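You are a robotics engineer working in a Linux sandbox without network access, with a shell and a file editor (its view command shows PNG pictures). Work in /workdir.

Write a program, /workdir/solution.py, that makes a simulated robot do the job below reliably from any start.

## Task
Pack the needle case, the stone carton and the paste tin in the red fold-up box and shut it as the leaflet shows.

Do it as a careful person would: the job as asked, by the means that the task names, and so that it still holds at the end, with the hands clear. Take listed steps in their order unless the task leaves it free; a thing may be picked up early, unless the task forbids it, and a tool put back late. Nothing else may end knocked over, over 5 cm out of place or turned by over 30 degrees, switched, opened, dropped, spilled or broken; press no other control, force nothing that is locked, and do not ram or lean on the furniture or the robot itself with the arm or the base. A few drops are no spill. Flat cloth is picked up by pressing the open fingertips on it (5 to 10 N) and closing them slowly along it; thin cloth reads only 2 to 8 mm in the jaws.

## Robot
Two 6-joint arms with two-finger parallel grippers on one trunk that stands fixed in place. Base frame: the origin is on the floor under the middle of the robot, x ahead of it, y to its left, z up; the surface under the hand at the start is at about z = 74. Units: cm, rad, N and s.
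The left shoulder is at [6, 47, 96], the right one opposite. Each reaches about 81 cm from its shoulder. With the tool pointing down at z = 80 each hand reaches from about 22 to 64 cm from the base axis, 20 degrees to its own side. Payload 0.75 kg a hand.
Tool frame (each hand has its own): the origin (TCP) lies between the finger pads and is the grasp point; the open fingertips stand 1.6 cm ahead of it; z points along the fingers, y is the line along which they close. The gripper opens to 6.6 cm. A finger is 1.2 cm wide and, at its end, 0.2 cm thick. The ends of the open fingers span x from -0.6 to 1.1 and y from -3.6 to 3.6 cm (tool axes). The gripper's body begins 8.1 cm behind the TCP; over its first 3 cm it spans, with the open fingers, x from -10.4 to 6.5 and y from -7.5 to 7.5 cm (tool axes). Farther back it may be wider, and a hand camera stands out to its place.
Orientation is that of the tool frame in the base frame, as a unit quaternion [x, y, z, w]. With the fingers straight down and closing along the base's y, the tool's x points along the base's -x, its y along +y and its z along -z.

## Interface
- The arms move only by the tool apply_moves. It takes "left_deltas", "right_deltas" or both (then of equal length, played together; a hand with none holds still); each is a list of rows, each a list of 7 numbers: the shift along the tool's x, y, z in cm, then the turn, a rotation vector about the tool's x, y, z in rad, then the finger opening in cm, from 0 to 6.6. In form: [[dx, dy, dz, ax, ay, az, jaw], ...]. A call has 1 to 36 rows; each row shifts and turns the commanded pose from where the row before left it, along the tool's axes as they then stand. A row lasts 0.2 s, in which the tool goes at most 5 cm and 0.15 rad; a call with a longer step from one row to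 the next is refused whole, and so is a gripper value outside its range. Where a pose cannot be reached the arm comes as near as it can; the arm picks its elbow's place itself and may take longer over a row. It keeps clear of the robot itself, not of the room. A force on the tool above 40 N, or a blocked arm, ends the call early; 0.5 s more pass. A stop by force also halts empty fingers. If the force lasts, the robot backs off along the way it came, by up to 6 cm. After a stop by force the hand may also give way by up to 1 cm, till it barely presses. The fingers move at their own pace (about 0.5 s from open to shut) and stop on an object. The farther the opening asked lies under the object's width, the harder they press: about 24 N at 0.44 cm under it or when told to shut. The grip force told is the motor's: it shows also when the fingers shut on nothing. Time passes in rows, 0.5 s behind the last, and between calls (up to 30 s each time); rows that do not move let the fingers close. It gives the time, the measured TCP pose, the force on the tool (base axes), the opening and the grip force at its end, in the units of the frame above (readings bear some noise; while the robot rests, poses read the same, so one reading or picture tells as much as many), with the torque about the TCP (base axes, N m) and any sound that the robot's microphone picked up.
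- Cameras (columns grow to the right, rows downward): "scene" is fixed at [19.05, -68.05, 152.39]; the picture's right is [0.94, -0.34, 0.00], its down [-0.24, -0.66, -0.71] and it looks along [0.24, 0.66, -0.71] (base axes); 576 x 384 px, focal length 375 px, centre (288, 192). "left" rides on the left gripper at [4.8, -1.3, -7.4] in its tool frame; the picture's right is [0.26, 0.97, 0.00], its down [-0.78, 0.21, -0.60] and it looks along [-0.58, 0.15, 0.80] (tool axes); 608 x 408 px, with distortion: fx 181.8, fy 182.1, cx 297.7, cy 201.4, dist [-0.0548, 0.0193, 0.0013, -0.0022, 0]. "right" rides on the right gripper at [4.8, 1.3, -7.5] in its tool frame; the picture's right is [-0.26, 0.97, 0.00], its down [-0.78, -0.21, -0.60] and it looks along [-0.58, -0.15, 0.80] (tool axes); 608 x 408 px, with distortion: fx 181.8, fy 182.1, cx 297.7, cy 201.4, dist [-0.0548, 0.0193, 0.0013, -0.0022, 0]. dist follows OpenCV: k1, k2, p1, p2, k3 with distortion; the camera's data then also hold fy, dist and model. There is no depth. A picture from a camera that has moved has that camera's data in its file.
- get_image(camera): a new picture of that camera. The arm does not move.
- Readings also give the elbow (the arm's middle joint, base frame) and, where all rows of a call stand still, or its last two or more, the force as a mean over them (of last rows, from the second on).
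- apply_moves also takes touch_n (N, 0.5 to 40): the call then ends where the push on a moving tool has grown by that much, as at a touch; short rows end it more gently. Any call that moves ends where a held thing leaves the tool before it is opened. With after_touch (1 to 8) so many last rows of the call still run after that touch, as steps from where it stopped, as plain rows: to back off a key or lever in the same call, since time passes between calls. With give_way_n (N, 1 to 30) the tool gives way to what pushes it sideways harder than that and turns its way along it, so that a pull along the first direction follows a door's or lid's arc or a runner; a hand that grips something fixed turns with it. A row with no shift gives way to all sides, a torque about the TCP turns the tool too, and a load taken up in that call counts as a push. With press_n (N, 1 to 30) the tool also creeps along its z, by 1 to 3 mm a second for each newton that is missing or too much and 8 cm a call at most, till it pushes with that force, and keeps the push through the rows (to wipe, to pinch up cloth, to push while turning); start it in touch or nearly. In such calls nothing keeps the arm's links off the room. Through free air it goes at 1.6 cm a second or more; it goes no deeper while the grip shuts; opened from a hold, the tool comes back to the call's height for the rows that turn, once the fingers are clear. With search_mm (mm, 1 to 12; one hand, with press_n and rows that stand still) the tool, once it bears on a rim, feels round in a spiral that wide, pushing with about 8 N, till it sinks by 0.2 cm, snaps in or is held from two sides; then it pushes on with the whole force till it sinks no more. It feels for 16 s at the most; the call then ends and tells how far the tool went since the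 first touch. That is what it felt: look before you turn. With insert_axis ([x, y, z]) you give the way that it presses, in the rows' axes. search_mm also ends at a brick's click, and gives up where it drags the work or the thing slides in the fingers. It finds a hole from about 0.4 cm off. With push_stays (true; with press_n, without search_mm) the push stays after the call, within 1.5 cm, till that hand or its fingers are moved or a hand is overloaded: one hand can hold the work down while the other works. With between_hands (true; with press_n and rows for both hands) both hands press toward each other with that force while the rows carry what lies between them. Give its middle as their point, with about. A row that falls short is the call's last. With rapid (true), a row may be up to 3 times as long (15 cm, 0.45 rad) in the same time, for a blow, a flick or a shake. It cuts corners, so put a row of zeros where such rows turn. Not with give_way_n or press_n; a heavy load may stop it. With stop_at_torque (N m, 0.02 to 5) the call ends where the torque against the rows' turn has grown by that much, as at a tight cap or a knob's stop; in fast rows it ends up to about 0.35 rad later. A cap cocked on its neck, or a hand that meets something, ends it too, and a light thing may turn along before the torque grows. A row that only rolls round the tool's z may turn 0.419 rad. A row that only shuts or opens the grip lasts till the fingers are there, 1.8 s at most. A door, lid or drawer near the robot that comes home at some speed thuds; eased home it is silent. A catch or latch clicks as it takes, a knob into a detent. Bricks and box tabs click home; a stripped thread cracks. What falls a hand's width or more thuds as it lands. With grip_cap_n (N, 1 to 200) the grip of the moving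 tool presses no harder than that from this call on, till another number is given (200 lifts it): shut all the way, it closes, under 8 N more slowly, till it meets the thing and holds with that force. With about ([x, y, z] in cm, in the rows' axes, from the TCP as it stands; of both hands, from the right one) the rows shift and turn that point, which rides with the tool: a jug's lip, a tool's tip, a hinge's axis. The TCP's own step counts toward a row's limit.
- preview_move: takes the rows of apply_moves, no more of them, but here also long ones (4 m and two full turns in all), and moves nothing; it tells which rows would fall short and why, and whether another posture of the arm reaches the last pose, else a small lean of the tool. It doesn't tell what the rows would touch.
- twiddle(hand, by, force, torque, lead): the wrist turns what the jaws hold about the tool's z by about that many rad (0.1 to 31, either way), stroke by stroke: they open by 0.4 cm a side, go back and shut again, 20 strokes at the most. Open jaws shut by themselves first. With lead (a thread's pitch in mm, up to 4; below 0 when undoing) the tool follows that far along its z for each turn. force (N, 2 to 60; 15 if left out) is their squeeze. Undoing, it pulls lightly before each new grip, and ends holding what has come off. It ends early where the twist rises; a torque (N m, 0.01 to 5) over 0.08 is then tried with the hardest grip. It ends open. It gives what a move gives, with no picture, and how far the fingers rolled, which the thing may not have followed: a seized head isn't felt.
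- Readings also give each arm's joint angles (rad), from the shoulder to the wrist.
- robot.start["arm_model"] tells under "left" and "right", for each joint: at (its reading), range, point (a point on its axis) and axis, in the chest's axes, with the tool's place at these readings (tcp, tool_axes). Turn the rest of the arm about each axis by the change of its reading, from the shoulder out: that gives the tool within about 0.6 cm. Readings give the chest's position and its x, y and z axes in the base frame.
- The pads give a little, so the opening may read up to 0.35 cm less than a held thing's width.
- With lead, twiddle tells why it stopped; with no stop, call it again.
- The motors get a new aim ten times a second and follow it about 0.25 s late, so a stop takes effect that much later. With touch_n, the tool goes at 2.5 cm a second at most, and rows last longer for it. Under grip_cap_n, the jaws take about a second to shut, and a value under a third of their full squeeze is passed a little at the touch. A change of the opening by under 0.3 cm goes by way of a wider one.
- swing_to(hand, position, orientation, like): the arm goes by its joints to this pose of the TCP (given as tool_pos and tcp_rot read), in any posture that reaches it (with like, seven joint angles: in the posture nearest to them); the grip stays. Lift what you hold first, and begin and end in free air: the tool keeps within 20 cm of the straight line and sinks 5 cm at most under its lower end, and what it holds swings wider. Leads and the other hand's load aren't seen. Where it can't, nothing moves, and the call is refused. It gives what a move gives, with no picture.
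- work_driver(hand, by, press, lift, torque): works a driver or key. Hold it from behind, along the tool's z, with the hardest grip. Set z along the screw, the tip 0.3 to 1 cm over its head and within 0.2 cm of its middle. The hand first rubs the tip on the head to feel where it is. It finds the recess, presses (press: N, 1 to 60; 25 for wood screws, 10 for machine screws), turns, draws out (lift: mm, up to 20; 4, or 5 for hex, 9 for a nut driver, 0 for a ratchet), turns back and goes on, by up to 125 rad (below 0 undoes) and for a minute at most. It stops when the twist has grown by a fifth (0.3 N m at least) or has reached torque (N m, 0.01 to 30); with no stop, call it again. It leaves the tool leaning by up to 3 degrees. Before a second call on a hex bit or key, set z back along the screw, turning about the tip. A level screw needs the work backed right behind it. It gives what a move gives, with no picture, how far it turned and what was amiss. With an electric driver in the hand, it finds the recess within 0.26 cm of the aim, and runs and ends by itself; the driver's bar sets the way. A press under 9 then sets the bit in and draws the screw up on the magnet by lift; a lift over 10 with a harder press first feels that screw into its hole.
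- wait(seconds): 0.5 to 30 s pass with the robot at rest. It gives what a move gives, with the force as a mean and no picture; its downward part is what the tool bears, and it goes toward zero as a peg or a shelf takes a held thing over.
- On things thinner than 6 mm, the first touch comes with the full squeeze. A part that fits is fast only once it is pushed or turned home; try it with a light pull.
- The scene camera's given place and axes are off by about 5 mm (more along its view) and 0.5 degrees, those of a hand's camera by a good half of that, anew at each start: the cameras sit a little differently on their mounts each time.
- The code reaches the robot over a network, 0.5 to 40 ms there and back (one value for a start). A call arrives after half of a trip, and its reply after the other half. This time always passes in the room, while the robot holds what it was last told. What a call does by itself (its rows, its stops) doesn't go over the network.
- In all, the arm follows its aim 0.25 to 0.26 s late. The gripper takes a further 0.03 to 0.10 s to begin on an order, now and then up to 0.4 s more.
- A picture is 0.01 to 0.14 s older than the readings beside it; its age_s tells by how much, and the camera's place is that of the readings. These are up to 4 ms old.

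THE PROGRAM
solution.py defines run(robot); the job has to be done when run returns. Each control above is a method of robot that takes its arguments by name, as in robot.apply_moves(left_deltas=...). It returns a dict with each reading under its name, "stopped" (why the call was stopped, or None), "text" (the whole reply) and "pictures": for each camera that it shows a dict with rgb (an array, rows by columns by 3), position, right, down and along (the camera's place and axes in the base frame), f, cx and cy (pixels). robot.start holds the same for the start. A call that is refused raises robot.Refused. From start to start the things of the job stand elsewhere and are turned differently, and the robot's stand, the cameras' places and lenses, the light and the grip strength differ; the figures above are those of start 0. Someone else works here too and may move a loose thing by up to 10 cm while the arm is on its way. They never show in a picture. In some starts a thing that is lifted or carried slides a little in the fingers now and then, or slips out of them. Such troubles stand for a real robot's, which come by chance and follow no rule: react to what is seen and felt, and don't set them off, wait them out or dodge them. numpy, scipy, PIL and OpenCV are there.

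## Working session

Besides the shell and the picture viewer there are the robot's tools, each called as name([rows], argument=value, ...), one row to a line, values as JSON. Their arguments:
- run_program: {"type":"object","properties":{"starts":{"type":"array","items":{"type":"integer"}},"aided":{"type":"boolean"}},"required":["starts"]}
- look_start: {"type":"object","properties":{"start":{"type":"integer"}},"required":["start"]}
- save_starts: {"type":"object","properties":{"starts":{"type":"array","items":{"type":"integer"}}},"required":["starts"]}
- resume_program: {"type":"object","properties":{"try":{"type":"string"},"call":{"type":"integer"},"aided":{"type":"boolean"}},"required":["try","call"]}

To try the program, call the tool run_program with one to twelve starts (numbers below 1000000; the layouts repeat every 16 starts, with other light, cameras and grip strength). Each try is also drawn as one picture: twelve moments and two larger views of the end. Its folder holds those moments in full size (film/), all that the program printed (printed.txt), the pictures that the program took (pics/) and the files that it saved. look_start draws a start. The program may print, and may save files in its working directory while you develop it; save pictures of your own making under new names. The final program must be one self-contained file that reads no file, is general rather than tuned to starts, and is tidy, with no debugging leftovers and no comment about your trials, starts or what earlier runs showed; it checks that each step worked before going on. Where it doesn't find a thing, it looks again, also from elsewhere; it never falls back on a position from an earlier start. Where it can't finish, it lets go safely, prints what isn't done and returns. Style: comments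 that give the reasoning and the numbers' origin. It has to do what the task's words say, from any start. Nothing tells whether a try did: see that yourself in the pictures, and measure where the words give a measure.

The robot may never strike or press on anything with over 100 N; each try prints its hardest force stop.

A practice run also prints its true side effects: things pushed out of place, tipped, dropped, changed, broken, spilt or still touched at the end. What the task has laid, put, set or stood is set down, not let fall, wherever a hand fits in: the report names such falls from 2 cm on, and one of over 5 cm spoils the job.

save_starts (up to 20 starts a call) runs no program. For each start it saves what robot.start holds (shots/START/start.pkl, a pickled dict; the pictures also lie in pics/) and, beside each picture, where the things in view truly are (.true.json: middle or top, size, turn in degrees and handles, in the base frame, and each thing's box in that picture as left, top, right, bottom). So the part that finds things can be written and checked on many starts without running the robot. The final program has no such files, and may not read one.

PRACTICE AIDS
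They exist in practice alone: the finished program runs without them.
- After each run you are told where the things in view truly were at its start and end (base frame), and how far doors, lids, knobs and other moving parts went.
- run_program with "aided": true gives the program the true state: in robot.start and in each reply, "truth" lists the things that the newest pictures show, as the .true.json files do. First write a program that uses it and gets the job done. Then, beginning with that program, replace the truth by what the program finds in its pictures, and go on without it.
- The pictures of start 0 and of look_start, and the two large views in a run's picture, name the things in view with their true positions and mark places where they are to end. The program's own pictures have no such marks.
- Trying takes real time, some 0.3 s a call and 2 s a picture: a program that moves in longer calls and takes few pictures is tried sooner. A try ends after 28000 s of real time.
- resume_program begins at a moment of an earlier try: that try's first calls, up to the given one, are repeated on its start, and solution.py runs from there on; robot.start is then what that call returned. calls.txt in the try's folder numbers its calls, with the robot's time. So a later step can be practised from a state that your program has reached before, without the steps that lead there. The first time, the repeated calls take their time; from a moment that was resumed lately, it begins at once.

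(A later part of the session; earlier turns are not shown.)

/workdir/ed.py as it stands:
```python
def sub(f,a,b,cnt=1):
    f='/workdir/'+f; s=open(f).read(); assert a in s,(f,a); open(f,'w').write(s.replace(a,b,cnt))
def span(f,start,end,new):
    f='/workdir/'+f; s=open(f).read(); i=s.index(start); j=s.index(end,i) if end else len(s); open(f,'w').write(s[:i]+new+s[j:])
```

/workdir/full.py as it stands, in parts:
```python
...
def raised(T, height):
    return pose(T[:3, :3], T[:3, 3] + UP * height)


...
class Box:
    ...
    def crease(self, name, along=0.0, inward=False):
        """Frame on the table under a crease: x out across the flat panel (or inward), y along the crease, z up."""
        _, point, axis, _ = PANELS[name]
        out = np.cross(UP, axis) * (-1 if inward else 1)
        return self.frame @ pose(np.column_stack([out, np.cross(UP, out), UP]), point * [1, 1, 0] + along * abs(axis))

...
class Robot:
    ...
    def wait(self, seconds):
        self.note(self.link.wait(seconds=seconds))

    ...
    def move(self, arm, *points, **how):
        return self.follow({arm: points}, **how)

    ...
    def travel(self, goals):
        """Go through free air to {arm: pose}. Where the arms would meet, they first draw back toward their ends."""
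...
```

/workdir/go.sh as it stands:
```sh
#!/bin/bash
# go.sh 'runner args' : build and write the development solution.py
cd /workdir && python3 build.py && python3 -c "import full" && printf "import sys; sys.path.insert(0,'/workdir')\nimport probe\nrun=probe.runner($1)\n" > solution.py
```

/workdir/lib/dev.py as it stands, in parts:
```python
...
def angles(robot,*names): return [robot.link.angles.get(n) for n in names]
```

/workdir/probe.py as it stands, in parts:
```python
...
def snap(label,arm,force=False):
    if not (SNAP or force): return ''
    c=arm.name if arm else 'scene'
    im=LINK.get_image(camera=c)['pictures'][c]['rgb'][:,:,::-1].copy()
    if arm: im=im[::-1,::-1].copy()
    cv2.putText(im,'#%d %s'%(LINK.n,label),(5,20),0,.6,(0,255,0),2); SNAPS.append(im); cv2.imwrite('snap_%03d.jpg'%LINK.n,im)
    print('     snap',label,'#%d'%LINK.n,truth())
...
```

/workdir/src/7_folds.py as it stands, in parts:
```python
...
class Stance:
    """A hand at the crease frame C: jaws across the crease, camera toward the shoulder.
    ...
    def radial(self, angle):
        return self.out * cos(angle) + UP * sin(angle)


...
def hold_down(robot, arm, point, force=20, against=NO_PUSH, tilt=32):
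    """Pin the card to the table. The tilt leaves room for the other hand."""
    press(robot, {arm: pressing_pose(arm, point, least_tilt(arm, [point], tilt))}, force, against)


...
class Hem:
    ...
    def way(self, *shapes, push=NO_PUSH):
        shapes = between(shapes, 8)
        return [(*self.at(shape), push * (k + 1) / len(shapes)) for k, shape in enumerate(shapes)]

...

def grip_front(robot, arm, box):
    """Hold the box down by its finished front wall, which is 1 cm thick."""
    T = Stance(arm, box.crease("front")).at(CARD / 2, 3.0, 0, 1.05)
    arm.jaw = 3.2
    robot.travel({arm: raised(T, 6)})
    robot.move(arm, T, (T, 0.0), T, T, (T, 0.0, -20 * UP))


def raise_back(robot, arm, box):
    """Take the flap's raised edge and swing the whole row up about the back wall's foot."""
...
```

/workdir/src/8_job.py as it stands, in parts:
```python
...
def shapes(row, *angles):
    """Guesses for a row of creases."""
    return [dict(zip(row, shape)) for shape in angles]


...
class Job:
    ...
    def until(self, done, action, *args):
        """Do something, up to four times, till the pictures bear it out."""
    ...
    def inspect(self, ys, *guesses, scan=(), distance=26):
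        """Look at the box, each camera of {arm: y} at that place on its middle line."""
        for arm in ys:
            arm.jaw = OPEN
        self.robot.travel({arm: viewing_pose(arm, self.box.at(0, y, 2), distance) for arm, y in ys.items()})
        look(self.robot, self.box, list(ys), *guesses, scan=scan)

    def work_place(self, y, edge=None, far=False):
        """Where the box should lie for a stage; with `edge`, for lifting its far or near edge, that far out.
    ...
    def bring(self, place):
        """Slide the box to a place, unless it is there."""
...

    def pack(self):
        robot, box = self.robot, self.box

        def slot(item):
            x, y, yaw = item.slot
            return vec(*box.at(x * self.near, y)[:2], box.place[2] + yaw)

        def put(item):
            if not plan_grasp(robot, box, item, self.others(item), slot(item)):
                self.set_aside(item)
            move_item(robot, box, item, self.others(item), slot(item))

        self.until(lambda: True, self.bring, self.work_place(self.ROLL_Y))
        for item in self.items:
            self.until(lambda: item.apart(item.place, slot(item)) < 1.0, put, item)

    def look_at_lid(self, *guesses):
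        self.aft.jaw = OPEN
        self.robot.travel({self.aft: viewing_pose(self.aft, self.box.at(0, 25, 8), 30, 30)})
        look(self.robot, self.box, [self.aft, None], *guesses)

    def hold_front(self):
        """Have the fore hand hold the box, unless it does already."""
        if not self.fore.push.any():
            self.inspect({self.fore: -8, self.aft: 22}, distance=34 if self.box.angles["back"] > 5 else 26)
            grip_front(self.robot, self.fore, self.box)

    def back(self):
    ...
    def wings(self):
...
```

```bash
cd /workdir && cat src/4_arms.py; cat probe.py; cat t6.py; cat ed.py
```

```text
# ---------------------------------------------------------------------------------------------------- the arms

OPEN = 6.6
TIP = vec(0.38, 0.0, 1.6)       # middle of the fingertips' end, in the tool frame
TIP_HALF = 0.52                 # half the width of that end
# The gripper as balls (x, y, z, radius) in the tool frame: its bar, the bracket behind, the camera and the wrist.
BODY = np.array([(0, y, -9.8, 2.4) for y in (-5.2, -2.6, 0, 2.6, 5.2)]
                + [(-7.8, 0, -11.0, 3.4), (4.8, 0, -8.3, 2.4), (0, 0, -14, 3.5), (0, 0, -20, 4)])
PLATFORM_X, PLATFORM_Z = 17.8, 83.5     # front edge of the plate that the arms stand on
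LEAFLET_LEAN = 28


def with_tip(R, point, finger=0, jaw=0.0):
    """Tool pose with the end of one finger's pad (+1 or -1; 0 for the middle between them) at `point`."""
    return pose(R, point - R @ (TIP + vec(0, finger * jaw / 2, 0)))


class Kinematics:
    """Closed-form model of an arm; lengths and ranges are those of robot.start["arm_model"]."""
    UPPER, CRANK, FORE, HAND = 30.59, 0.1959, 30.0, 19.98
    LOW = vec(-3.054, -1.815, 0.035, -3.054, -1.832, -3.054)
    HIGH = vec(3.054, 1.2217, 3.106, 3.054, 2.199, 3.054)

    def __init__(self, side):
        self.sense = -side      # the left arm's roll joints count the other way round
        self.shoulder = vec(6.0, 47.0 * side, 96.0)

    def links(self, q):
        """The tool's pose, each joint's axis and a point on it."""
        s = self.sense
        R1 = turn(UP * s * q[0])
        elbow = self.shoulder + self.UPPER * (R1 @ turn(LEFT * (q[1] + self.CRANK)))[:, 2]
        R3 = R1 @ turn(LEFT * (q[1] + q[2]))
        wrist = elbow + self.FORE * R3[:, 2]
        R4 = R3 @ turn(UP * s * q[3])
        R6 = R4 @ turn(LEFT * q[4]) @ turn(UP * s * q[5])
        axes = np.array([s * UP, R1[:, 1], R1[:, 1], s * R3[:, 2], R4[:, 1], s * R6[:, 2]])
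        points = np.array([self.shoulder, self.shoulder, elbow, wrist, wrist, wrist])
        return pose(R6, wrist + self.HAND * R6[:, 2]), axes, points

    def forward(self, q):
        return self.links(q)[0]

    def solve(self, T):
        """Joint angles for the tool pose T, with the elbow up; None if the arm is too short."""
        w = T[:3, 3] - self.HAND * T[:3, 2] - self.shoulder
        if np.linalg.norm(w) >= self.UPPER + self.FORE:
            return None
        bend = np.arccos((w @ w - self.UPPER ** 2 - self.FORE ** 2) / (2 * self.UPPER * self.FORE))
        lean = (np.arctan2(np.hypot(w[0], w[1]), w[2])
                - np.arctan2(self.FORE * np.sin(bend), self.UPPER + self.FORE * np.cos(bend)))
        s, heading = self.sense, np.arctan2(w[1], w[0])
        M = (turn(UP * heading) @ turn(LEFT * (lean + bend))).T @ T[:3, :3]
        return vec(s * heading, lean - self.CRANK, bend + self.CRANK, s * np.arctan2(M[1, 2], M[0, 2]),
                   np.arccos(np.clip(M[2, 2], -1, 1)), s * np.arctan2(M[2, 1], -M[2, 0]))


class Arm:
    """One arm. `goal` and `actual` are true tool poses; `aim` is the pose that the motors are told.

    The joints are springs with friction. So the aim leads the goal by what the friction takes, and a force is
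    made by letting it lead by the joint torques over the stiffness. Both were measured on this type of arm.
    """
    STIFFNESS = vec(250, 250, 300, 70, 80, 20)      # N m per rad

    def __init__(self, name, side, readings):
        self.name, self.side, self.kin = name, side, Kinematics(side)
        # True joint angles are the readings plus `offsets`. The camera's nominal mount is that of the data sheet.
        self.offsets = np.zeros(6)
        axes = [[0.26 * side, 0.966, 0], [-0.776, 0.208 * side, -0.595], [-0.575, 0.154 * side, 0.804]]
        u, _, vt = np.linalg.svd(np.transpose(axes))
        self.mount = pose(u @ vt, (4.83, -1.29 * side, -7.44))
        self.jaw = OPEN
        self.leaflet_x = np.inf
        self.passed = []
        self.read(readings)
        self.start_from_readings()

    def read(self, readings):
        self.joints = np.delete(readings[self.name + "_joint angles"], 2)      # the third reading is no joint
        self.width = readings[self.name + "_grip_width"]

    def start_from_readings(self):
        self.goal, self.heading, self.push = self.actual, np.zeros(6), NO_PUSH
        self.lead = self.friction(self.joints)
        self.aim = self.kin.forward(self.joints + self.lead)
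        self.aim_known = False

    @property
    def actual(self):
        return self.kin.forward(self.joints + self.offsets)

    def motor_joints(self, T):
        q = self.kin.solve(T)
        if q is None:
            raise Stuck(f"the {self.name} hand does not reach {np.round(T[:3, 3], 1)}")
        return q - self.offsets

    def reaches(self, *poses, margin=0.1):
        """Whether all joints stay `margin` rad from their ends, and from a straight elbow or wrist, at the poses."""
        for T in poses:
            if self.kin.solve(T) is None:
                return False
            q = self.motor_joints(T)
            if min(*(q - self.kin.LOW), *(self.kin.HIGH - q), q[2] - self.kin.CRANK - 0.12, q[4] - 0.03) < margin:
                return False
        return True

    def has_room(self, T):
        """Whether the gripper clears the leaflet and the platform, the latter by the motors' reckoning too."""
        (x, y, z), r = carry(T, BODY[:, :3]).T, BODY[:, 3]
        before_leaflet = (self.leaflet_x - x) * cos(LEAFLET_LEAN) + (z - TABLE_Z) * sin(LEAFLET_LEAN)
        if np.any((before_leaflet < r + 0.3) & (abs(y) < 24 + r)) or self.kin.solve(T) is None:
            return False
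        x = np.minimum(x, carry(self.kin.forward(self.motor_joints(T)), BODY[:, :3])[:, 0])
        return not np.any((x - r < PLATFORM_X + 1.1) & (z - r < PLATFORM_Z))

    def hull(self, T):
        """Centres and radii of balls that cover the gripper, the fingers and the forearm."""
        fingers = [(0, s * (self.jaw / 2 + y), z, r)
                   for s in (1, -1) for y, z, r in ((0.4, 0.9, 0.7), (1.0, -1.5, 1.5), (1.5, -4.5, 2.2))]
        balls = np.vstack([BODY, fingers])
        elbow, wrist = self.kin.links(self.motor_joints(T) + self.offsets)[2][2:4]
        return np.vstack([carry(T, balls[:, :3]), between([wrist, elbow], 5)]), np.r_[balls[:, 3], [3.4] * 5]

    def parked(self):
        """High at the arm's own end of the table, out of the way and looking toward the middle."""
        return pose(tool_axes(-UP, vec(0.6 * self.side, 1, 0)), (34, 38 * self.side, 100))

    def path(self, A, B, shares):
        """Poses on the way from A to B that is straight in joint space but never lower than the lower end."""
        a, b, floor = self.motor_joints(A), self.motor_joints(B), min(A[2, 3], B[2, 3])
        poses = [self.kin.forward(a + (b - a) * share + self.offsets) for share in shares]
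        lifted = [raised(T, max(0, floor - T[2, 3])) for T in poses]
        return [high if self.kin.solve(high) is not None else T for T, high in zip(poses, lifted)]

    def friction(self, q):
        """By how much each joint's aim has to lead for it to go on as it is heading. Sag grows with the reach."""
        r = np.linalg.norm((self.kin.links(q)[2][3] - self.kin.shoulder)[:2])
        rising = vec(0.22, 0.0, 0.15, 0.3, 0.5, 0.35)
        falling = vec(-0.3, -0.4 - 0.047 * r, -0.4 - 0.012 * r, -0.25, -0.2, -0.4)
        return np.radians((rising + falling) / 2 + self.heading * (rising - falling) / 2)

    def rows(self, points):
        """Rows for apply_moves that take the tool through [(pose, opening, push), ...]."""
        rows, joints = [], [self.motor_joints(T) for T in [self.goal] + [point[0] for point in points]]
        self.passed = []
        for (T, jaw, push), before, q in zip(points, joints, joints[1:]):
            tool, axes, anchors = self.kin.links(q)
            give = np.cross(axes, tool[:3, 3] - anchors) / 100 / self.STIFFNESS[:, None]      # rad per N
            # A joint's heading (-1 to 1) swings over within 0.1 degree of travel.
            for travel in (q - before, give @ (push - self.push)):
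                self.heading = np.clip(self.heading + travel / np.radians(0.1), -1, 1)
            self.lead = self.lead + np.clip(self.friction(q) + give @ push - self.lead, -0.03, 0.03)
            aim = self.kin.forward(np.clip(q + self.lead, self.kin.LOW + 0.003, self.kin.HIGH - 0.003))
            # A row may be 5 cm and 0.15 rad long.
            distance, angle = gap(self.aim, aim)
            step = difference(self.aim, aim) * min(1.0, 4.9 / (distance + 1e-9), 0.148 / (angle + 1e-9))
            rows.append([float(v) for v in (*step[:3], *np.radians(step[3:]), np.clip(jaw, 0, OPEN))])
            self.aim, self.goal, self.jaw, self.push = nudged(self.aim, step), T, jaw, push
            self.passed.append((self.aim, self.goal, self.jaw, self.push, self.lead, self.heading))
        return rows

    def end_at(self, row):
        """Take it that the last rows were played only up to this one, counted from 1."""
        self.aim, self.goal, self.jaw, self.push, self.lead, self.heading = self.passed[:row][-1]
        self.aim_known = False


class Robot:
    def __init__(self, link):
        self.link = link
        self.arms = Arm("left", 1, link.start), Arm("right", -1, link.start)
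        self.scene_place = None
        self.clicked = False

    def other(self, arm):
        return self.arms[arm is self.arms[0]]

    def note(self, reply):
        for arm in self.arms:
            arm.read(reply)
        self.clicked |= bool(re.search(r"heard:.*click", reply["text"]))
        return reply

    def picture(self, arm=None):
        """A new picture from the arm's camera, or from the fixed one."""
        name, place = (arm.name, arm.actual @ arm.mount) if arm else ("scene", self.scene_place)
        return Picture(self.link.get_image(camera=name)["pictures"][name], place)

    def wait(self, seconds):
        self.note(self.link.wait(seconds=seconds))

    def swing(self, arm, T):
        """Go to T by an absolute command, after which the motors' aim is known exactly."""
        q = arm.motor_joints(T)
        aim = arm.kin.forward(q)
        self.note(self.link.swing_to(hand=arm.name, position=aim[:3, 3].tolist(), like=np.insert(q, 2, 0).tolist(),
                                     orientation=Rotation.from_matrix(aim[:3, :3]).as_quat().tolist()))
        arm.aim, arm.goal, arm.lead, arm.heading, arm.push = aim, T, np.zeros(6), np.zeros(6), NO_PUSH
        arm.aim_known = True

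    def follow(self, paths, speed=8.0, go_on=True):
        """Play {arm: [pose or (pose, opening) or (pose, opening, push), ...]} at `speed` cm/s.

        Tells whether the paths were played to their ends. Card that slides in the jaws is reported as a thing
        that left the tool; with `go_on` the paths are taken up again after that.
        """
        fine, last = {arm: [] for arm in paths}, {arm: (arm.goal, arm.jaw, arm.push) for arm in paths}
        for points in zip(*paths.values()):
            points = [p if isinstance(p, tuple) else (p,) for p in points]
            points = {arm: p + last[arm][len(p):] for arm, p in zip(paths, points)}
            n = 1
            for arm in paths:
                (A, _, f), (B, _, g) = last[arm], points[arm]
                distance, angle = gap(A, B)
                n = max(n, distance / (0.2 * speed), angle / min(0.11, 0.02 * speed), np.linalg.norm(g - f) / 4)
            n = int(np.ceil(n - 1e-6))
            for arm in paths:
                (A, _, f), (B, jaw, g) = last[arm], points[arm]
                fine[arm] += [(blend(A, B, s), jaw, f + s * (g - f)) for s in np.arange(1, n + 1) / n]
            last = points
        for arm in paths:
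            for T, _, _ in fine[arm]:
                arm.motor_joints(T)     # a pose out of reach is found before anything moves
        done, count, mishaps = 0, len(next(iter(fine.values()))), 0
        while done < count:
            rows = {arm.name + "_deltas": arm.rows(fine[arm][done:done + 36]) for arm in paths}
            reply = self.note(self.link.apply_moves(**rows))
            short = re.search(r"out of reach.*?row (\d+)", reply["text"])
            if reply["stopped"]:
                # A stop resets the commands of both arms, so a hand that holds the box down has to press anew.
                pressing = {a: [(a.goal, a.jaw, a.push)] for a in self.arms if a not in paths and a.push.any()}
                for arm in self.arms:
                    arm.start_from_readings()
                if pressing:
                    self.follow(pressing)
                row = re.search(r"row (\d+).*left the tool", reply["stopped"])
                if not (go_on and row):
                    return False
                done = min(done + int(row.group(1)), count - 1)
            elif short:
                # A row that falls short ends the call, a little way off its aim.
                for arm in paths:
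                    arm.end_at(int(short.group(1)))
                done += int(short.group(1))
            else:
                done += 36
                continue
            mishaps += 1
            if mishaps > 3:
                return False
        return True

    def move(self, arm, *points, **how):
        return self.follow({arm: points}, **how)

    def clearance(self, A, B):
        """The least distance between the arms on their way from A to B, each of them {arm: pose}."""
        ways = ([arm.hull(T) for T in arm.path(A[arm], B[arm], np.linspace(0, 1, 16))] for arm in self.arms)
        return min(np.min(np.linalg.norm(P[:, None] - Q, axis=2) - r[:, None] - s) for (P, r), (Q, s) in zip(*ways))

    def travel(self, goals):
        """Go through free air to {arm: pose}. Where the arms would meet, they first draw back toward their ends."""
        now = {arm: arm.goal for arm in self.arms}
        then = {**now, **goals}
        free = [arm for arm in self.arms if arm in goals or arm.goal[2, 3] > TABLE_Z + 8 and not arm.push.any()]
        # They keep 1.5 cm apart, except on leaving or taking up places that are closer than that.
        wanted = [min(1.5, self.clearance(now, now) - 0.3), 1.5,
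                  min(1.5, self.clearance(then, then) - 0.3) if len(free) == len(goals) else 1.5]
        plans = [(self.clearance(now, then) - 1.5, [now, then])]
        for share in (0.1, 0.22, 0.45, 0.9):
            def drawn_back(poses):
                return {arm: arm.path(T, arm.parked(), [share])[0] if arm in free else T for arm, T in poses.items()}

            if plans[-1][0] < 0:
                stops = [now, drawn_back(now), drawn_back(then), {**drawn_back(now), **goals}]
                plans.append((min(self.clearance(A, B) - w for A, B, w in zip(stops, stops[1:], wanted)), stops))
        stops = max(plans, key=lambda plan: plan[0])[1]
        dev.say("   travel", np.round([c for c, _ in plans], 1), np.round(wanted, 1)) if min(plans[-1][0], min(wanted)) < 0 else None  # dev
        paths, even = {arm: [] for arm in (free if len(stops) > 2 else goals)}, np.linspace(0, 1, 30)
        for A, B in zip(stops, stops[1:]):
            # Rows are spaced so that the faster hand goes 3.2 cm or 0.1 rad in each.
            cost = np.max([[np.max(np.divide(gap(S, T), (3.2, 0.1))) for S, T in zip(poses, poses[1:])]
                           for poses in (arm.path(A[arm], B[arm], even) for arm in paths)], axis=0)
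            total = np.r_[0, np.cumsum(cost + 1e-6)]
            shares = np.interp(np.linspace(0, total[-1], int(total[-1]) + 2)[1:], total, even)
            for arm in paths:
                paths[arm] += arm.path(A[arm], B[arm], shares)
        if not self.follow(paths, speed=18):
            raise Stuck("a hand met something on its way")
        for arm in goals:
            if not arm.aim_known and arm.goal[2, 3] > TABLE_Z + 7:
                with suppress(self.link.Refused):
                    self.swing(arm, arm.goal)

    def lift(self, arms, height):
        """Take the push off and rise; gently at first, so that the card is not flicked."""
        self.follow({arm: [(arm.goal, arm.jaw, NO_PUSH)] + [raised(arm.goal, h) for h in (0.7, 1.5, height)]
                     for arm in arms})

    def lower_to(self, arm, T, start):
        """From `start` cm above T, lower the hand till the readings show it at T's height: moves end up to 0.5 off."""
        for _ in range(5):
            miss = arm.actual[2, 3] - T[2, 3]
            if miss < 0.05 or start < -1:
                break
            start -= max(0.8 * miss, 0.08)
            self.move(arm, raised(T, start), speed=2)
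"""Development probes: truth against estimates, snapshots, checkpoints."""
import pickle, time, traceback, numpy as np, cv2
np.set_printoptions(precision=2,suppress=True,linewidth=200)
SHORT={'right side':'side+','left side':'side-','right back ear':'back ear+','left back ear':'back ear-','right front ear':'front ear+','left front ear':'front ear-','back wall':'back','front wall':'front','wall top':'top','inner wall':'inner','lid':'lid','lid flap':'flap','right lid wing':'wing+','left lid wing':'wing-'}
AB=lambda n:n.replace('front ear','fe').replace('back ear','be').replace('side','s').replace('wing','w')
LINK=None; JOB=None; SNAP=False; SNAPS=[]; FITS=[]
class Link:
    def __init__(s,r,n=0):
        s.r=r; s.start=r.start; s.Refused=r.Refused; s.n=n; s.angles={}; s.box=None; s.things={}; s.t=r.start.get('t',0); s.last=r.start; s.age={}; s.take(r.start); s.log=[]
    def take(s,rep):
        for t in rep.get('truth',[]) or []:
            n=t['name']
            if n=='red fold-up box': s.box=t
            elif n[16:] in SHORT: s.angles[SHORT[n[16:]]]=t['now']; s.age[SHORT[n[16:]]]=s.t
            else: s.things[n]=t
    def __getattr__(s,name):
        if name.startswith('__') or name=='r': raise AttributeError(name)
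        f=getattr(s.r,name)
        def call(**kw):
            s.n+=1
            rep=f(**kw); s.t=rep.get('t',s.t)
            if name=='get_image': s.take(rep)
            else:
                s.last=rep
                extra=[l[:130] for l in rep['text'].split('\n') if not l.startswith(('left_','right_','t:','chest','left joints','right joints','stops so far'))]
                if extra: print('   [%d t=%.0f]'%(s.n,s.t),extra)
                s.log.append((s.n,s.t,name,{a.name:(a.goal.copy(),a.actual.copy(),a.width,a.push.copy(),rep.get(a.name+'_wrist_force'),rep[a.name+'_joint angles'],a.heading.copy(),a.motor_joints(a.goal)) for a in JOB.robot.arms}))
            return rep
        return call
def say(*a): print(*a)
shown={}
def truth():
    out=' '.join('%s=%.0f'%(AB(k),v) for k,v in LINK.angles.items() if abs(v-shown.get(k,0))>=2 and LINK.age.get(k)==LINK.t)
    shown.update({k:v for k,v in LINK.angles.items() if abs(v-shown.get(k,0))>=2})
    return out
def fitted(box,pictures,frames,place,angles,pro,contra,args=None):
    if LINK is None: return
    import full
    s='  LOOK #%d t=%.0f votes %.0f/%.0f at %s'%(LINK.n,LINK.t,pro,contra,np.round(place,1))
    if LINK.box:
        s+=' err %.1f %.1f %.0f | '%(*(place[:2]-LINK.box['centre'][:2]),full.wrapped(place[2]-LINK.box['yaw']))
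        est={**box.angles,**angles}; out=[]
        for k,v in LINK.angles.items():
            if abs(v-est[k])>4 or abs(v-shown.get(k,0))>=3:
                out.append('%s %.0f(%.0f%s)'%(AB(k),est[k],v,'' if LINK.age.get(k)==LINK.t else '?')); shown[k]=v
        s+=' '.join(out)
    else: s+=' '+' '.join('%s %.0f'%(AB(k),v) for k,v in angles.items())
    print(s)
    ims=[overlay(p,f,'#%d'%LINK.n) for p,f in zip(pictures,frames)]
    cv2.imwrite('fit_%03d.jpg'%LINK.n,np.hstack([cv2.resize(i,(608,408)) for i in ims]))
    pickle.dump(dict(place=box.place,angles=dict(box.angles),cams=[p.place for p in pictures],data=[{**p.data,'rgb':cv2.imencode('.png',p.data['rgb'])[1]} for p in pictures],args=args,n=LINK.n,true=(LINK.box,dict(LINK.angles))),open('fit_%03d.pkl'%LINK.n,'wb'))
def overlay(p,frames,label):
    import full
    im=np.clip(p.rgb[:,:,::-1],0,255).astype(np.uint8).copy()
    idx,uv,n,alone,sh=full.visible_rim(p,frames)
    if len(idx):
        off,clear=full.find_edges(p,uv,n,alone,3)
        for q,a,o,c in zip(uv,alone,off,clear):
            col=((0,255,0) if a else (255,255,0)) if c>0 and abs(o)<1.2 else (255,0,255)
            cv2.circle(im,tuple(int(v) for v in np.round(q*8)),8,col,-1,cv2.LINE_AA,3)
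    if p.size[0]>600: im=im[::-1,::-1].copy()
    cv2.putText(im,label,(5,20),0,.6,(0,255,0),2)
    return im
def item(it,misfit):
    if LINK is None: return
    import full
    t=LINK.things.get(it.name); s='  ITEM #%d %s %s %.2f%s'%(LINK.n,it.name[:6],np.round(it.place,1),misfit,'' if it.size==it.flat_size else ' ON SIDE')
    if t: s+=' err %.1f %.1f %.0f z %.1f tilt %s'%(*(it.place[:2]-t['centre'][:2]),0 if it.round else full.wrapped(it.place[2]-t['yaw'],180),t['centre'][2]-74,t['tilt'])
    print(s)
def snap(label,arm,force=False):
    if not (SNAP or force): return ''
    c=arm.name if arm else 'scene'
    im=LINK.get_image(camera=c)['pictures'][c]['rgb'][:,:,::-1].copy()
    if arm: im=im[::-1,::-1].copy()
    cv2.putText(im,'#%d %s'%(LINK.n,label),(5,20),0,.6,(0,255,0),2); SNAPS.append(im); cv2.imwrite('snap_%03d.jpg'%LINK.n,im)
    print('     snap',label,'#%d'%LINK.n,truth())
def tip(s,label,snap=False):
    a=s.arm; F=LINK.last.get(a.name+'_mean force',LINK.last[a.name+'_wrist_force'])
    print('    .',label,s.tip(),'w',a.width,'F',np.round(s.C[:3,:3].T@F),'tilt',s.tilt)
    if snap: globals()['snap'](label,a if snap is True else snap)
VISUAL=False
def visual(s):
    if not VISUAL: return
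    import full as F
    a,box=s.arm,JOB.box; p=JOB.robot.picture(a); g=F.inverse(box.frame)@p.place
    x,cov,m=F.fit_edges([p],lambda x:[F.panel_frames(F.inverse(F.nudged(g,x)),box.angles)],np.zeros(6),[1,1,1,.4,.4,.4],(16,10,6,4,3,2))
    T=F.inverse(s.C)@F.nudged(p.place,x)@F.inverse(a.mount)
    print('    . visual',F.carry(T,F.TIP+F.vec(0,s.outer*a.width/2,0))-F.UP*F.TIP_HALF*abs(T[2,0]),round(m))
    cv2.imwrite('vis_%03d.jpg'%LINK.n,overlay(p,F.panel_frames(F.inverse(F.nudged(g,x)),box.angles),'v'))
def sheet(ims,cols,out='/workdir/v/a.png',sc=1):
    H=max(i.shape[0] for i in ims);W=max(i.shape[1] for i in ims)
    ims=[np.pad(i,((0,H-i.shape[0]),(0,W-i.shape[1]),(0,0))) for i in ims]
    while len(ims)%cols: ims.append(np.zeros_like(ims[0]))
    im=np.vstack([np.hstack(ims[i:i+cols]) for i in range(0,len(ims),cols)])
    cv2.imwrite(out,im if sc==1 else cv2.resize(im,None,fx=sc,fy=sc,interpolation=cv2.INTER_AREA))
def runner(ck=None,last=99,snaps=(),body=None,vis=False):
    """Run the stages from a checkpoint on, up to stage `last`; snapshots in the stages `snaps`."""
    def run(r):
        global LINK,JOB,SNAP,VISUAL
        VISUAL=vis
        import full,sys,os
        out=sys.stdout; sys.stdout=open('log.txt','w',buffering=1); t0=time.time()
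        first=0; SNAPS.clear(); shown.clear()
        if ck:
            n,first,JOB,angles=pickle.load(open('/workdir/runs/'+ck,'rb')); LINK=Link(r,n); LINK.angles=angles; JOB.robot.link=LINK; JOB.locked=getattr(JOB,'locked',())
        else: LINK=Link(r); JOB=full.Job(LINK)
        result='ok'
        try:
            if body: SNAP=True; body(JOB)
            else:
              for k,(text,stage) in enumerate(JOB.stages()):
                if not first<=k<=last: continue
                SNAP=k in snaps
                print('STAGE',k,text,'#%d t=%.0f real %.0f'%(LINK.n,LINK.t,time.time()-t0))
                stage(); save(k+1)
              if last>20: JOB.let_go()
        except Exception: result=traceback.format_exc()[-700:]; print(result)
        print('END #%d t=%.0f real %.0f'%(LINK.n,LINK.t,time.time()-t0))
        pickle.dump(LINK.log,open('log.pkl','wb')); sys.stdout=out; print(result)
    return run
def save(k,name=None):
    JOB.robot.link=None; pickle.dump((LINK.n,k,JOB,LINK.angles),open('ck_%s.pkl'%(name or k),'wb')); JOB.robot.link=LINK
    print('CHECKPOINT',name or k,'call',LINK.n)
import sys; sys.path.insert(0,'/workdir')
import probe, full as F, numpy as np
from full import *
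def trial(robot, arm, C, reach, push, down, tilt, past=0.4, lean=6, d0=4):
    s = Stance(arm, C, (), lean, (tilt,))
    arm.jaw, beside = OPEN, s.at(reach + 0.8, 0)
    robot.travel({arm: raised(beside, 8)})
    robot.move(arm, raised(beside, 2.6), raised(beside, 2), raised(beside, 1.5))
    x = reach + 0.8 + 0.8 * (reach + 0.8 - s.tip()[0])
    robot.move(arm, s.at(x, 1.3), s.at(x, 0.8), s.at(x, 0.1), (s.at(x, 0), OPEN, -5 * UP), speed=3)
    out=[]
    def note():
        f=s.C[:3,:3].T@probe.LINK.last[arm.name+'_wrist_force']; t=s.tip(); out.append('%.2f %.2f F%.0f/%.0f'%(t[0],t[2],f[0],f[2]))
    floor, jaw = s.tip()[2], float(np.clip(OPEN - 2 * (s.tip()[0] - reach + past), 3.2, 5.6)); note()
    robot.move(arm, *[(s.at(x - (OPEN - w) / 2, floor, jaw=w), w, -d0 * UP) for w in np.linspace(OPEN, jaw, 4)[1:]]); note()
    T = s.at(reach, floor, jaw=jaw)
    robot.move(arm, (T, jaw, -5 * s.out - max(5,d0) * UP), (T, jaw, -push * s.out - down * UP), speed=3); note()
    probe.snap('down',arm,True)
    def at(a):
        return s.at(reach * cos(a), reach * sin(a) + floor, jaw=jaw)
    arc = [(at(a), jaw, min(1.5, a / 8) * s.radial(a + 90) - push * s.radial(a)) for a in (0,1,2,3)]
    robot.move(arm, *arc[:1], speed=7); note()
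    robot.move(arm, *arc[1:], speed=7); note()
    probe.LINK.get_image(camera=arm.name); A=probe.LINK.angles
    z=carry(panel_poses(A)['flap'],(0,FLAP_Y+FLAP,0))[2]
    print(push,down,tilt,past,lean,d0,' | '.join(out),'edge z %.2f slip %.2f'%(z,s.tip()[2]-floor-z))
    robot.move(arm,(at(1),jaw,-push/2*s.out),(at(1),jaw,NO_PUSH),(at(1),OPEN),raised(at(1),3))
def body(job):
    robot,box,fore,aft=job.robot,job.box,job.fore,job.aft
    job.hold_front()
    for v in ((12,8,0),(6,6,0),(12,16,0,0.6,6,10),(12,8,20),(12,8,0,0.4,1),(12,8,0,0.4,14),(12,8,-15)):
        job.inspect({aft: 29}, distance=22)
        print({k:round(probe.LINK.angles[k],1) for k in BACK_ROW},end=' ')
        trial(robot, aft, box.crease("back"), FLAP_Y + FLAP - WALL_Y, *v)
run=probe.runner(ck='071_start16/ck_7.pkl',body=body)
def sub(f,a,b,cnt=1):
    f='/workdir/'+f; s=open(f).read(); assert a in s,(f,a); open(f,'w').write(s.replace(a,b,cnt))
def span(f,start,end,new):
    f='/workdir/'+f; s=open(f).read(); i=s.index(start); j=s.index(end,i) if end else len(s); open(f,'w').write(s[:i]+new+s[j:])
```

```bash
cd /workdir && cat src/6_items.py; cat t7.py; diff old/src_wings_first/8_job.py src/8_job.py | head -150
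```

```text
# ---------------------------------------------------------------------------------------------------- the things

def tint(picture, colour):
    """How far each pixel is from the table's colour toward that colour: 0 on the table, 1 on solid print."""
    table = np.median(picture.rgb[picture.light > 0.99], axis=0).astype(np.float32)
    r, g, b = cv2.split(np.log(picture.rgb / table + 0.06))
    # Each test is a ratio of two channels, scaled by what the print gives. The last terms shut out the dark robot.
    if colour == "blue":
        return np.minimum((b - r) / 0.75, (b - g) / 0.4) * (b > -1.1)
    if colour == "green":
        return np.minimum((g - r) / 0.55, (g - b) / 0.2) * (g > -1.3)
    return np.minimum((g - b) / 0.65, (r - b) / 0.8) * (r > -1.0) * (r - g < 0.5)


class Item:
    """A thing to pack. Its own frame has x along its length and the origin under its middle."""
    DIRECTIONS = np.array([(cos(a), sin(a)) for a in range(0, 360, 10)])

    def __init__(self, name, size, colour, slot):
        self.name, self.colour, self.slot = name, colour, vec(*slot)
        self.size = self.flat_size = size
        self.round = size[0] == size[1]
        self.place = None

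    def outline(self, size):
        if self.round:
            return self.DIRECTIONS * size[0] / 2
        return np.array([(1, 1), (-1, 1), (-1, -1), (1, -1)]) * size[:2] / 2

    def outline_at(self, place):
        return self.outline(self.size) @ about(UP, place[2])[:2, :2].T + place[:2]

    def pixels(self, picture, floor):
        """The patch of its colour that lies on the table within the arms' reach, or None."""
        strength = tint(picture, self.colour)
        # The rim round the white label is thin and blurs to a faint tint. So faint pixels make up the patches,
        # and the one with the most solid colour is taken.
        faint = (strength > 0.22).astype(np.uint8)
        pixels = np.argwhere(faint)[:, ::-1]
        x, y, _ = picture.on_level(pixels, TABLE_Z + floor + 1).T
        pixels = pixels[(x > 15) & (x < 78) & (abs(y) < 68)]
        rows, columns = pixels[:, 1], pixels[:, 0]
        patch = cv2.connectedComponents(cv2.dilate(faint, np.ones((3, 3), np.uint8)))[1][rows, columns]
        solid = np.bincount(patch, strength[rows, columns] > 0.55, minlength=1)
        return pixels[patch == solid.argmax()] if solid.max() >= 8 else None

    def measure(self, picture, floor=0.0):
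        """Its place, its size as it lies and the misfit in cm, if it is `floor` above the table; None if unseen.

        Outline and patch are compared by how far they extend in each direction, so the label does not matter.
        """
        pixels = self.pixels(picture, floor)
        if pixels is None:
            return None
        extent = pixels @ self.DIRECTIONS.T
        whole = picture.inside(pixels[extent.argmax(axis=0)])      # directions that the frame does not cut
        extent = extent.max(axis=0)
        middle = picture.on_level(pixels, TABLE_Z + floor + 1).mean(axis=0)
        scale = carry(inverse(picture.place), middle)[2] / picture.focal[0]

        def misses(x, size):
            corners = np.vstack([np.insert(self.outline(size), 2, floor + z, axis=1) for z in (0, size[2])])
            beyond = (picture.project(carry(lying(*x), corners)) @ self.DIRECTIONS.T).max(axis=0) - extent
            return scale * np.where(whole, beyond, np.minimum(beyond, 0))

        # A box that was dropped may have come to lie on its narrow side, but that is the less likely reading.
        length, width, height = self.flat_size
        fits = []
        for size, doubt in [(self.flat_size, 0)] + [((length, height, width), 0.08)] * (not self.round):
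            for yaw in (0,) if self.round else (0, 60, 120):
                fit = least_squares(misses, vec(*middle[:2], yaw), args=(size,), x_scale=(1, 1, 10),
                                    loss="soft_l1", f_scale=0.15)
                fits.append((fit.x, size, np.sqrt(np.mean(fit.fun ** 2)) + doubt + 0.3 * np.mean(~whole)))
        return min(fits, key=lambda fit: fit[2])

    def see(self, pictures):
        """Take its place from the picture that it fits best; gives the misfit, infinite if none shows it."""
        fits = [fit for fit in map(self.measure, pictures) if fit]
        if not fits:
            return np.inf
        self.place, self.size, misfit = min(fits, key=lambda fit: fit[2])
        dev.item(self, misfit)  # dev
        return misfit

    def apart(self, a, b):
        """How far its ends move from the place a to the place b."""
        swing = 0 if self.round else abs(wrapped(a[2] - b[2], 180))
        return np.linalg.norm(a[:2] - b[:2]) + self.size[0] / 2 * sin(swing)

    @property
    def opening(self):
        return min(OPEN, self.size[1] + 1.8)

    def grasp(self, tilt, lean=0):
        """Tool pose in its frame: jaws across it, the fingertips' lowest corner 0.5 cm above the table."""
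        R = about(AHEAD, lean) @ tool_axes(vec(sin(tilt), 0, -cos(tilt)), LEFT)
        return with_tip(R, UP * (0.5 + TIP_HALF * abs(sin(tilt)) + self.opening / 2 * abs(sin(lean))))


def find_item(robot, item, pictures=()):
    """Find it in the given pictures, else look again from one pair of places after another."""
    best = (item.see(pictures), item.place, item.size)
    for x, y in ((34, 38), (46, 44), (28, 48), (46, 22), (28, 22)):
        if best[0] < 0.8:
            break
        robot.travel({arm: pose(arm.parked()[:3, :3], (x, y * arm.side, 100)) for arm in robot.arms})
        misfit = item.see([robot.picture(camera) for camera in (*robot.arms, None)])
        best = min(best, (misfit, item.place, item.size), key=lambda entry: entry[0])
    if best[0] == np.inf:
        raise Stuck(f"no camera shows the {item.name}")
    _, item.place, item.size = best


OVER_THINGS, OVER_WALLS = 2.6, 6.0      # heights at which a thing is carried: the others are 2 high, the walls 5.1


def carrying_way(item, box, start, end, grasp):
    """Tool poses that carry it from one place to another, low except near the box's walls."""
    steps = int(max(np.linalg.norm(end[:2] - start[:2]) / 1.5, abs(end[2] - start[2]) / 10)) + 1
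    places = [start] + between([start, end], steps)
    corners = [np.abs((item.outline_at(p) - box.at(0, 10)[:2]) @ box.frame[:2, :2]) for p in places]
    near = [box.angles["side+"] > 30 and (c.min(axis=0) < (13, 23)).all() for c in corners]
    return [raised(lying(*p) @ grasp, OVER_WALLS if any(near[max(k - 1, 0):k + 2]) else OVER_THINGS)
            for k, p in enumerate(places)]


def plan_grasp(robot, box, item, others, target):
    """The most upright grasp with which one arm gets it to `target`: arm, start, end, tilt and lean; or None."""
    choices = []
    for arm in robot.arms:
        for swing in range(0, 360, 30 if item.round else 180):
            start = item.place + vec(0, 0, swing)
            fingers = carry(lying(*start), [(0, s * (item.opening / 2 + 0.5), 0) for s in (1, -1)])[:, :2]
            room = min(-cv2.pointPolygonTest(other.outline_at(other.place).astype(np.float32), tuple(finger), True)
                       for other in others for finger in fingers)
            cost = (20 * max(0, 1.5 - room) + 2 * gap(arm.goal, lying(*start) @ item.grasp(0))[1]
                    + np.linalg.norm(start[:2] - arm.kin.shoulder[:2]))
            for half_turns in (0, 1, -1):
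                roll = wrapped(target[2] - start[2], 180) + 180 * half_turns
                # Tilted by more than 12 degrees the wrong way, the bracket behind the gripper would meet the walls.
                choices += [(cost + 0.02 * abs(roll) + 0.5 * abs(tilt) + 1.5 * abs(lean),
                             arm, start, vec(*target[:2], start[2] + roll), tilt, lean)
                            for tilt in (0, 10, -10, 19, 28) for lean in (0, 7, -7, 14, -14)]
    for _, arm, start, end, tilt, lean in sorted(choices, key=lambda choice: choice[0]):
        T = lying(*start) @ item.grasp(tilt, lean)
        if (arm.reaches(T, raised(T, 10), lying(*end) @ item.grasp(tilt, lean)) and arm.has_room(T)
                and arm.reaches(*carrying_way(item, box, start, end, item.grasp(tilt, lean)))):
            return arm, start, end, tilt, lean
    return None


def rise(robot, arm, height):
    if arm.goal[2, 3] < TABLE_Z + height:
        robot.move(arm, raised(arm.goal, TABLE_Z + height - arm.goal[2, 3]), speed=12)


def move_item(robot, box, item, others, target):
    """Pick it up, set it down at `target` (x, y, yaw) and see where it has come to lie."""
    # It may be moved while the hand is on its way, so the hand goes down only once it is seen to have stayed.
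    height, arm = 10, None
    for _ in range(8):
        if arm and height == 10:
            rise(robot, arm, 12)
        plan = plan_grasp(robot, box, item, others, target)
        if not plan:
            raise Stuck(f"no hand reaches the {item.name}")
        arm, start, end, tilt, lean = plan
        arm.jaw, goals = OPEN, {arm: raised(lying(*start) @ item.grasp(tilt, lean), height)}
        robot.travel({**goals, robot.other(arm): robot.other(arm).parked()})
        misfit = item.see([robot.picture(arm)])
        if misfit == np.inf:
            rise(robot, arm, 12)
            find_item(robot, item)
        shift = item.apart(item.place, start) + misfit
        if height < 10 and shift < 1.2:
            break
        height = 3.5 if shift < 3 else 10
    else:
        raise Stuck(f"the {item.name} does not show clearly enough to be grasped")
    start = vec(*item.place[:2], start[2] + (0 if item.round else wrapped(item.place[2] - start[2], 180)))
    T = lying(*start) @ item.grasp(tilt, lean)
    robot.move(arm, (raised(T, 2), item.opening), T, (T, 0.0), T, T, speed=6)

    def check_hold():
        # The pads give by up to 0.35 cm.
        if not -0.7 < arm.width - item.size[1] < 0.5:
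            raise Stuck(f"the {item.name} is not in the jaws")

    check_hold()
    # Between the pads it rights itself to the hand's lean, so the lean is taken out on the way.
    grasp = raised(item.grasp(tilt), arm.actual[2, 3] - (lying(*start) @ item.grasp(tilt))[2, 3])
    way, upright = (carrying_way(item, box, start, end, g) for g in (item.grasp(tilt, lean), grasp))
    way = [blend(A, B, k / (len(way) - 1)) for k, (A, B) in enumerate(zip(way, upright))]
    robot.move(arm, raised(T, 0.8), *way, speed=10, go_on=False)
    check_hold()
    # It may have slid in the fingers.
    height = way[-1][2, 3] - (lying(*end) @ grasp)[2, 3]
    sag = arm.actual[2, 3] - way[-1][2, 3]
    held = item.measure(robot.picture(arm), height + sag)
    dev.say("   held", held, end, sag)  # dev
    if held and held[2] < 0.4 and item.apart(held[0], end) < 3:
        yaw = end[2] + (0 if item.round else wrapped(held[0][2] - end[2], 180))
        grasp = inverse(raised(lying(*held[0][:2], yaw), height + sag)) @ arm.actual
    T = raised(lying(*end) @ grasp, CARD * (height > OVER_THINGS + 1))
    robot.move(arm, raised(T, height - CARD), raised(T, 0.2), speed=6, go_on=False)
    robot.lower_to(arm, T, 0.2)
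    T = arm.goal
    robot.move(arm, (T, min(OPEN, item.size[1] + 0.9)), T, T, raised(T, 3), raised(T, 6), (raised(T, 9), OPEN))
    if item.see([robot.picture(arm)]) > 1:
        find_item(robot, item)
from clean import *
np.set_printoptions(precision=0,suppress=True,linewidth=200)
rd={n+'_joint angles':[0.6,0.07,0,1.4,0,1.6,0.6] for n in ('left','right')}; rd.update(left_grip_width=6.6,right_grip_width=6.6)
arm=Arm('right',-1,rd); arm.leaflet_x=53
for by in (3,10):
  box=Box((38.3,by,180)); box.angles.update(back=30,lid=4)
  for s in (1,-1):
    name='wing'+SIGN[s]
    for sense in (1,-1):
      print(by,name,'bracket', end=' ')
      for a,sl in ((0,10),(45,25),(90,45),(120,45),(155,45),(155,28)):
        T=box.panel(name,{**box.angles,name:a})
        R=tool_axes(-(T[:3,1]*cos(sl)+s*T[:3,0]*sin(sl)),sense*T[:3,2])
        P=with_tip(R,carry(T,(s*11.4,25.8,CARD/2)))
        if a==0: print('in' if R[:,0]@T[:3,0]*s>0 else 'out')
        q=arm.kin.solve(P)
        print('   ',a,sl,None if q is None else np.degrees(q),arm.reaches(P),arm.has_room(P))
16a17,21
> def shapes(row, *angles):
>     """Guesses for a row of creases."""
>     return [dict(zip(row, shape)) for shape in angles]
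> 
> 
48,49c53,54
<                 ("fold the lid's wings", self.wings), ("pack the things", self.pack),
<                 ("raise the back wall and fold the flap", self.back_and_flap), ("shut the lid", self.lid)]
---
>                 ("pack the things", self.pack), ("raise the back wall", self.back),
>                 ("fold the lid's wings", self.wings), ("fold the flap", self.flap), ("shut the lid", self.lid)]
187,189d191
<     def wings(self):
<         self.fold_pair("wing", self.aft, self.WINGS_Y, 22, WING_X, WING, 150, 5)
< 
217c219
<             # The strip is short and stiff, so it takes more force than the whole box did.
---
>             # This row is shorter than the box is wide, so it takes more force than tipping the box did.
220c222
<             heave(robot, fore, box.crease("top"), INNER + TOP_Y - INNER_Y, 72, (19, 20, 18), (0, 8, 16))
---
>             heave(robot, fore, box.crease("front"), INNER - INNER_Y - WALL_Y, 58, (19, 19, 16), (0, 8, 16))
222c224
<             self.inspect({fore: -15}, {"top": 10, "inner": 8}, {"top": 0, "inner": 0}, distance=20)
---
>             self.inspect({fore: -15}, *shapes(FRONT_ROW, (9, 5, 0), (16, 6, 2), (0, 0, 0)), distance=20)
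228c230
<             before = {name: angles[name] for name in ("front", "top", "inner")}
---
>             before = [angles[name] for name in FRONT_ROW]
230c232
<             self.inspect({fore: -13, aft: 3}, {name: angles[name] for name in before}, before)
---
>             self.inspect({fore: -13, aft: 3}, *shapes(FRONT_ROW, (24, 12, 58), before))
232c234
<         self.until(lambda: angles["top"] + angles["inner"] > 10, lift_edge)
---
>         self.until(lambda: box.height("inner", 0, INNER_Y - INNER) > 0.9, lift_edge)
270,271c272,318
<     def back_and_flap(self):
<         robot, box, fore, aft, angles = self.robot, self.box, self.fore, self.aft, self.box.angles
---
>     def look_at_lid(self, *guesses):
>         self.aft.jaw = OPEN
>         self.robot.travel({self.aft: viewing_pose(self.aft, self.box.at(0, 25, 8), 30, 30)})
>         look(self.robot, self.box, [self.aft, None], *guesses)
> 
>     def hold_front(self):
>         """Have the fore hand hold the box, unless it does already."""
>         if not self.fore.push.any():
>             self.inspect({self.fore: -8, self.aft: 22}, distance=34 if self.box.angles["back"] > 5 else 26)
>             grip_front(self.robot, self.fore, self.box)
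> 
>     def back(self):
>         robot, box, aft, angles = self.robot, self.box, self.aft, self.box.angles
> 
>         def lift_edge():
>             self.hold_front()
>             self.inspect({aft: 29}, distance=22)
>             heave(robot, aft, box.crease("back"), FLAP_Y + FLAP - WALL_Y, 42, (12, 11, 9), (0, 8, 16))
>             self.look_at_lid(*shapes(BACK_ROW, (8, 4, 0), (14, 8, 0), (0, 0, 0)))
> 
>         def lift():
>             self.hold_front()
>             raise_back(robot, aft, box)
>             self.look_at_lid(*shapes(BACK_ROW, *((a, 5, 0) for a in range(4, 45, 8))))
> 
>         self.until(lambda: box.height("flap", 0, FLAP_Y + FLAP) > 0.9, lift_edge)
>         self.until(lambda: angles["back"] > 20, lift)
> 
>     def wings(self):
>         robot, box, aft, angles = self.robot, self.box, self.aft, self.box.angles
> 
>         def fold(s, name):
>             self.hold_front()
>             before = angles[name]
>             twist_wing(robot, aft, box, s)
>             self.look_at_lid({name: 85}, {name: 55}, {name: before})
> 
>         for s in (self.near, -self.near):
>             self.until(lambda: angles["wing" + SIGN[s]] > 50, fold, s, "wing" + SIGN[s])
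> 
>     def flap(self):
>         robot, box, fore, angles = self.robot, self.box, self.fore, self.box.angles
> 
>         def fold():
>             self.hold_front()
>             fold_flap(robot, self.aft, box)
>             self.look_at_lid(*shapes(BACK_ROW, *((a, 3, b) for a in (20, 28, 36) for b in (65, 20))))
273,295c320,321
<         def look_at_lid(*guesses):
<             aft.jaw = OPEN
<             robot.travel({aft: viewing_pose(aft, box.at(0, 25, 8), 30, 30)})
<             look(robot, box, [aft, None], *guesses)
< 
<         def hold():
<             if fore.goal[2, 3] > TABLE_Z + 7:
<                 self.inspect({fore: -8, aft: 22}, distance=34 if angles["back"] > 5 else 26)
<                 grip_front(robot, fore, box)
< 
<         def back():
<             hold()
<             raise_back(robot, aft, box, self.near)
<             look_at_lid(*({"back": a, "lid": 0} for a in range(4, 45, 8)))
< 
<         def flap():
<             hold()
<             fold_flap(robot, aft, box)
<             look_at_lid(*({"back": a, "lid": 3, "flap": b} for a in (20, 28, 36) for b in (65, 20)))
< 
<         self.until(lambda: angles["back"] + angles["lid"] > 17, back)
<         self.until(lambda: angles["flap"] > 50, flap)
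<         robot.move(fore, (fore.goal, 3.2, NO_PUSH), fore.goal, fore.goal, raised(fore.goal, 8))
---
>         self.until(lambda: angles["flap"] > 50, fold)
>         robot.move(fore, (fore.goal, 0.0, NO_PUSH), (fore.goal, 3.2), fore.goal, fore.goal, raised(fore.goal, 8))
304,305c330
<             self.inspect({self.fore: -8, self.aft: 8}, *(dict(zip(("back", "lid", "flap"), s)) for s in states),
<                          distance=34)
---
>             self.inspect({self.fore: -8, self.aft: 8}, *shapes(BACK_ROW, *states), distance=34)
```

```bash
cd /workdir && python3 - <<'E'
from ed import *
sub('src/7_folds.py','def grip_front(','''def tip_tray(robot, arm, box, angle):
    """Swing the empty tray up about the back wall's foot with a pad on the front wall, as in `heave`."""
    s, reach, height = Stance(arm, box.crease("back", inward=True)), 2 * WALL_Y + CARD / 2, 1.5

    def at(a, off=0.0):
        return s.at((reach + off) * cos(a) - height * sin(a), (reach + off) * sin(a) + height * cos(a), 12)

    arm.jaw = OPEN
    robot.travel({arm: raised(at(0, 1.5), 7)})
    arc = [(at(a), OPEN, min(1.5, a / 8) * s.radial(a + 90) - 8 * s.radial(a)) for a in np.linspace(0, angle, 9)]
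    robot.move(arm, at(0, 1.5), at(0), *arc, speed=7)
    robot.wait(2)
    dev.tip(s, "top", snap=True); dev.snap("top", None)  # dev
    T = at(angle / 4, 1.5)
    robot.move(arm, *[(A, OPEN, force / 2) for A, _, force in arc[-2:1:-1]], (T, OPEN, NO_PUSH), raised(T, 7))


def grip_front(''')
span('src/8_job.py','    def back(self):','    def wings(self):','''    def back(self):
        def lift():
            self.hold_front()
            raise_back(self.robot, self.aft, self.box)
            self.look_at_lid(*shapes(BACK_ROW, *((a, 5, 0) for a in range(4, 45, 8))))

        self.until(lambda: self.box.angles["back"] > 20, lift)

''')
sub('src/8_job.py','    def pack(self):','''    def crease_back(self):
        """While the tray is empty, tipping it leaves the lid's end off the table, where a hand can take it later."""
        robot, box = self.robot, self.box

        def tip():
            self.bring(self.work_place(self.ROLL_Y))
            hold_down(robot, self.aft, box.at(0, WALL_Y + 3.5), 20, 5 * box.way(0, -1), 40)
            tip_tray(robot, self.fore, box, 47)
            robot.lift([self.aft], 10)
            self.inspect({self.fore: -5, self.aft: 24}, *shapes(BACK_ROW, (10, 0, 0), (0, 0, 0)), distance=30)

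        self.until(lambda: box.height("flap", 0, FLAP_Y + FLAP) > 1.2, tip)

    def pack(self):''')
sub('src/8_job.py','''        self.until(lambda: True, self.bring, self.work_place(self.ROLL_Y))
''','')
sub('src/8_job.py','''("pack the things", self.pack), ("raise the back wall", self.back),
                ("fold the lid's wings", self.wings), ("fold the flap", self.flap), ("shut the lid", self.lid)]''','''("crease the back wall", self.crease_back), ("pack the things", self.pack),
                ("raise the back wall", self.back), ("fold the lid's wings", self.wings),
                ("fold the flap", self.flap), ("shut the lid", self.lid)]''')
E
./go.sh "ck='068_start16/ck_6.pkl',last=8,snaps=(6,8)"; ls runs | tail -3
```

```text
070_start16
071_start16
072_start16
```

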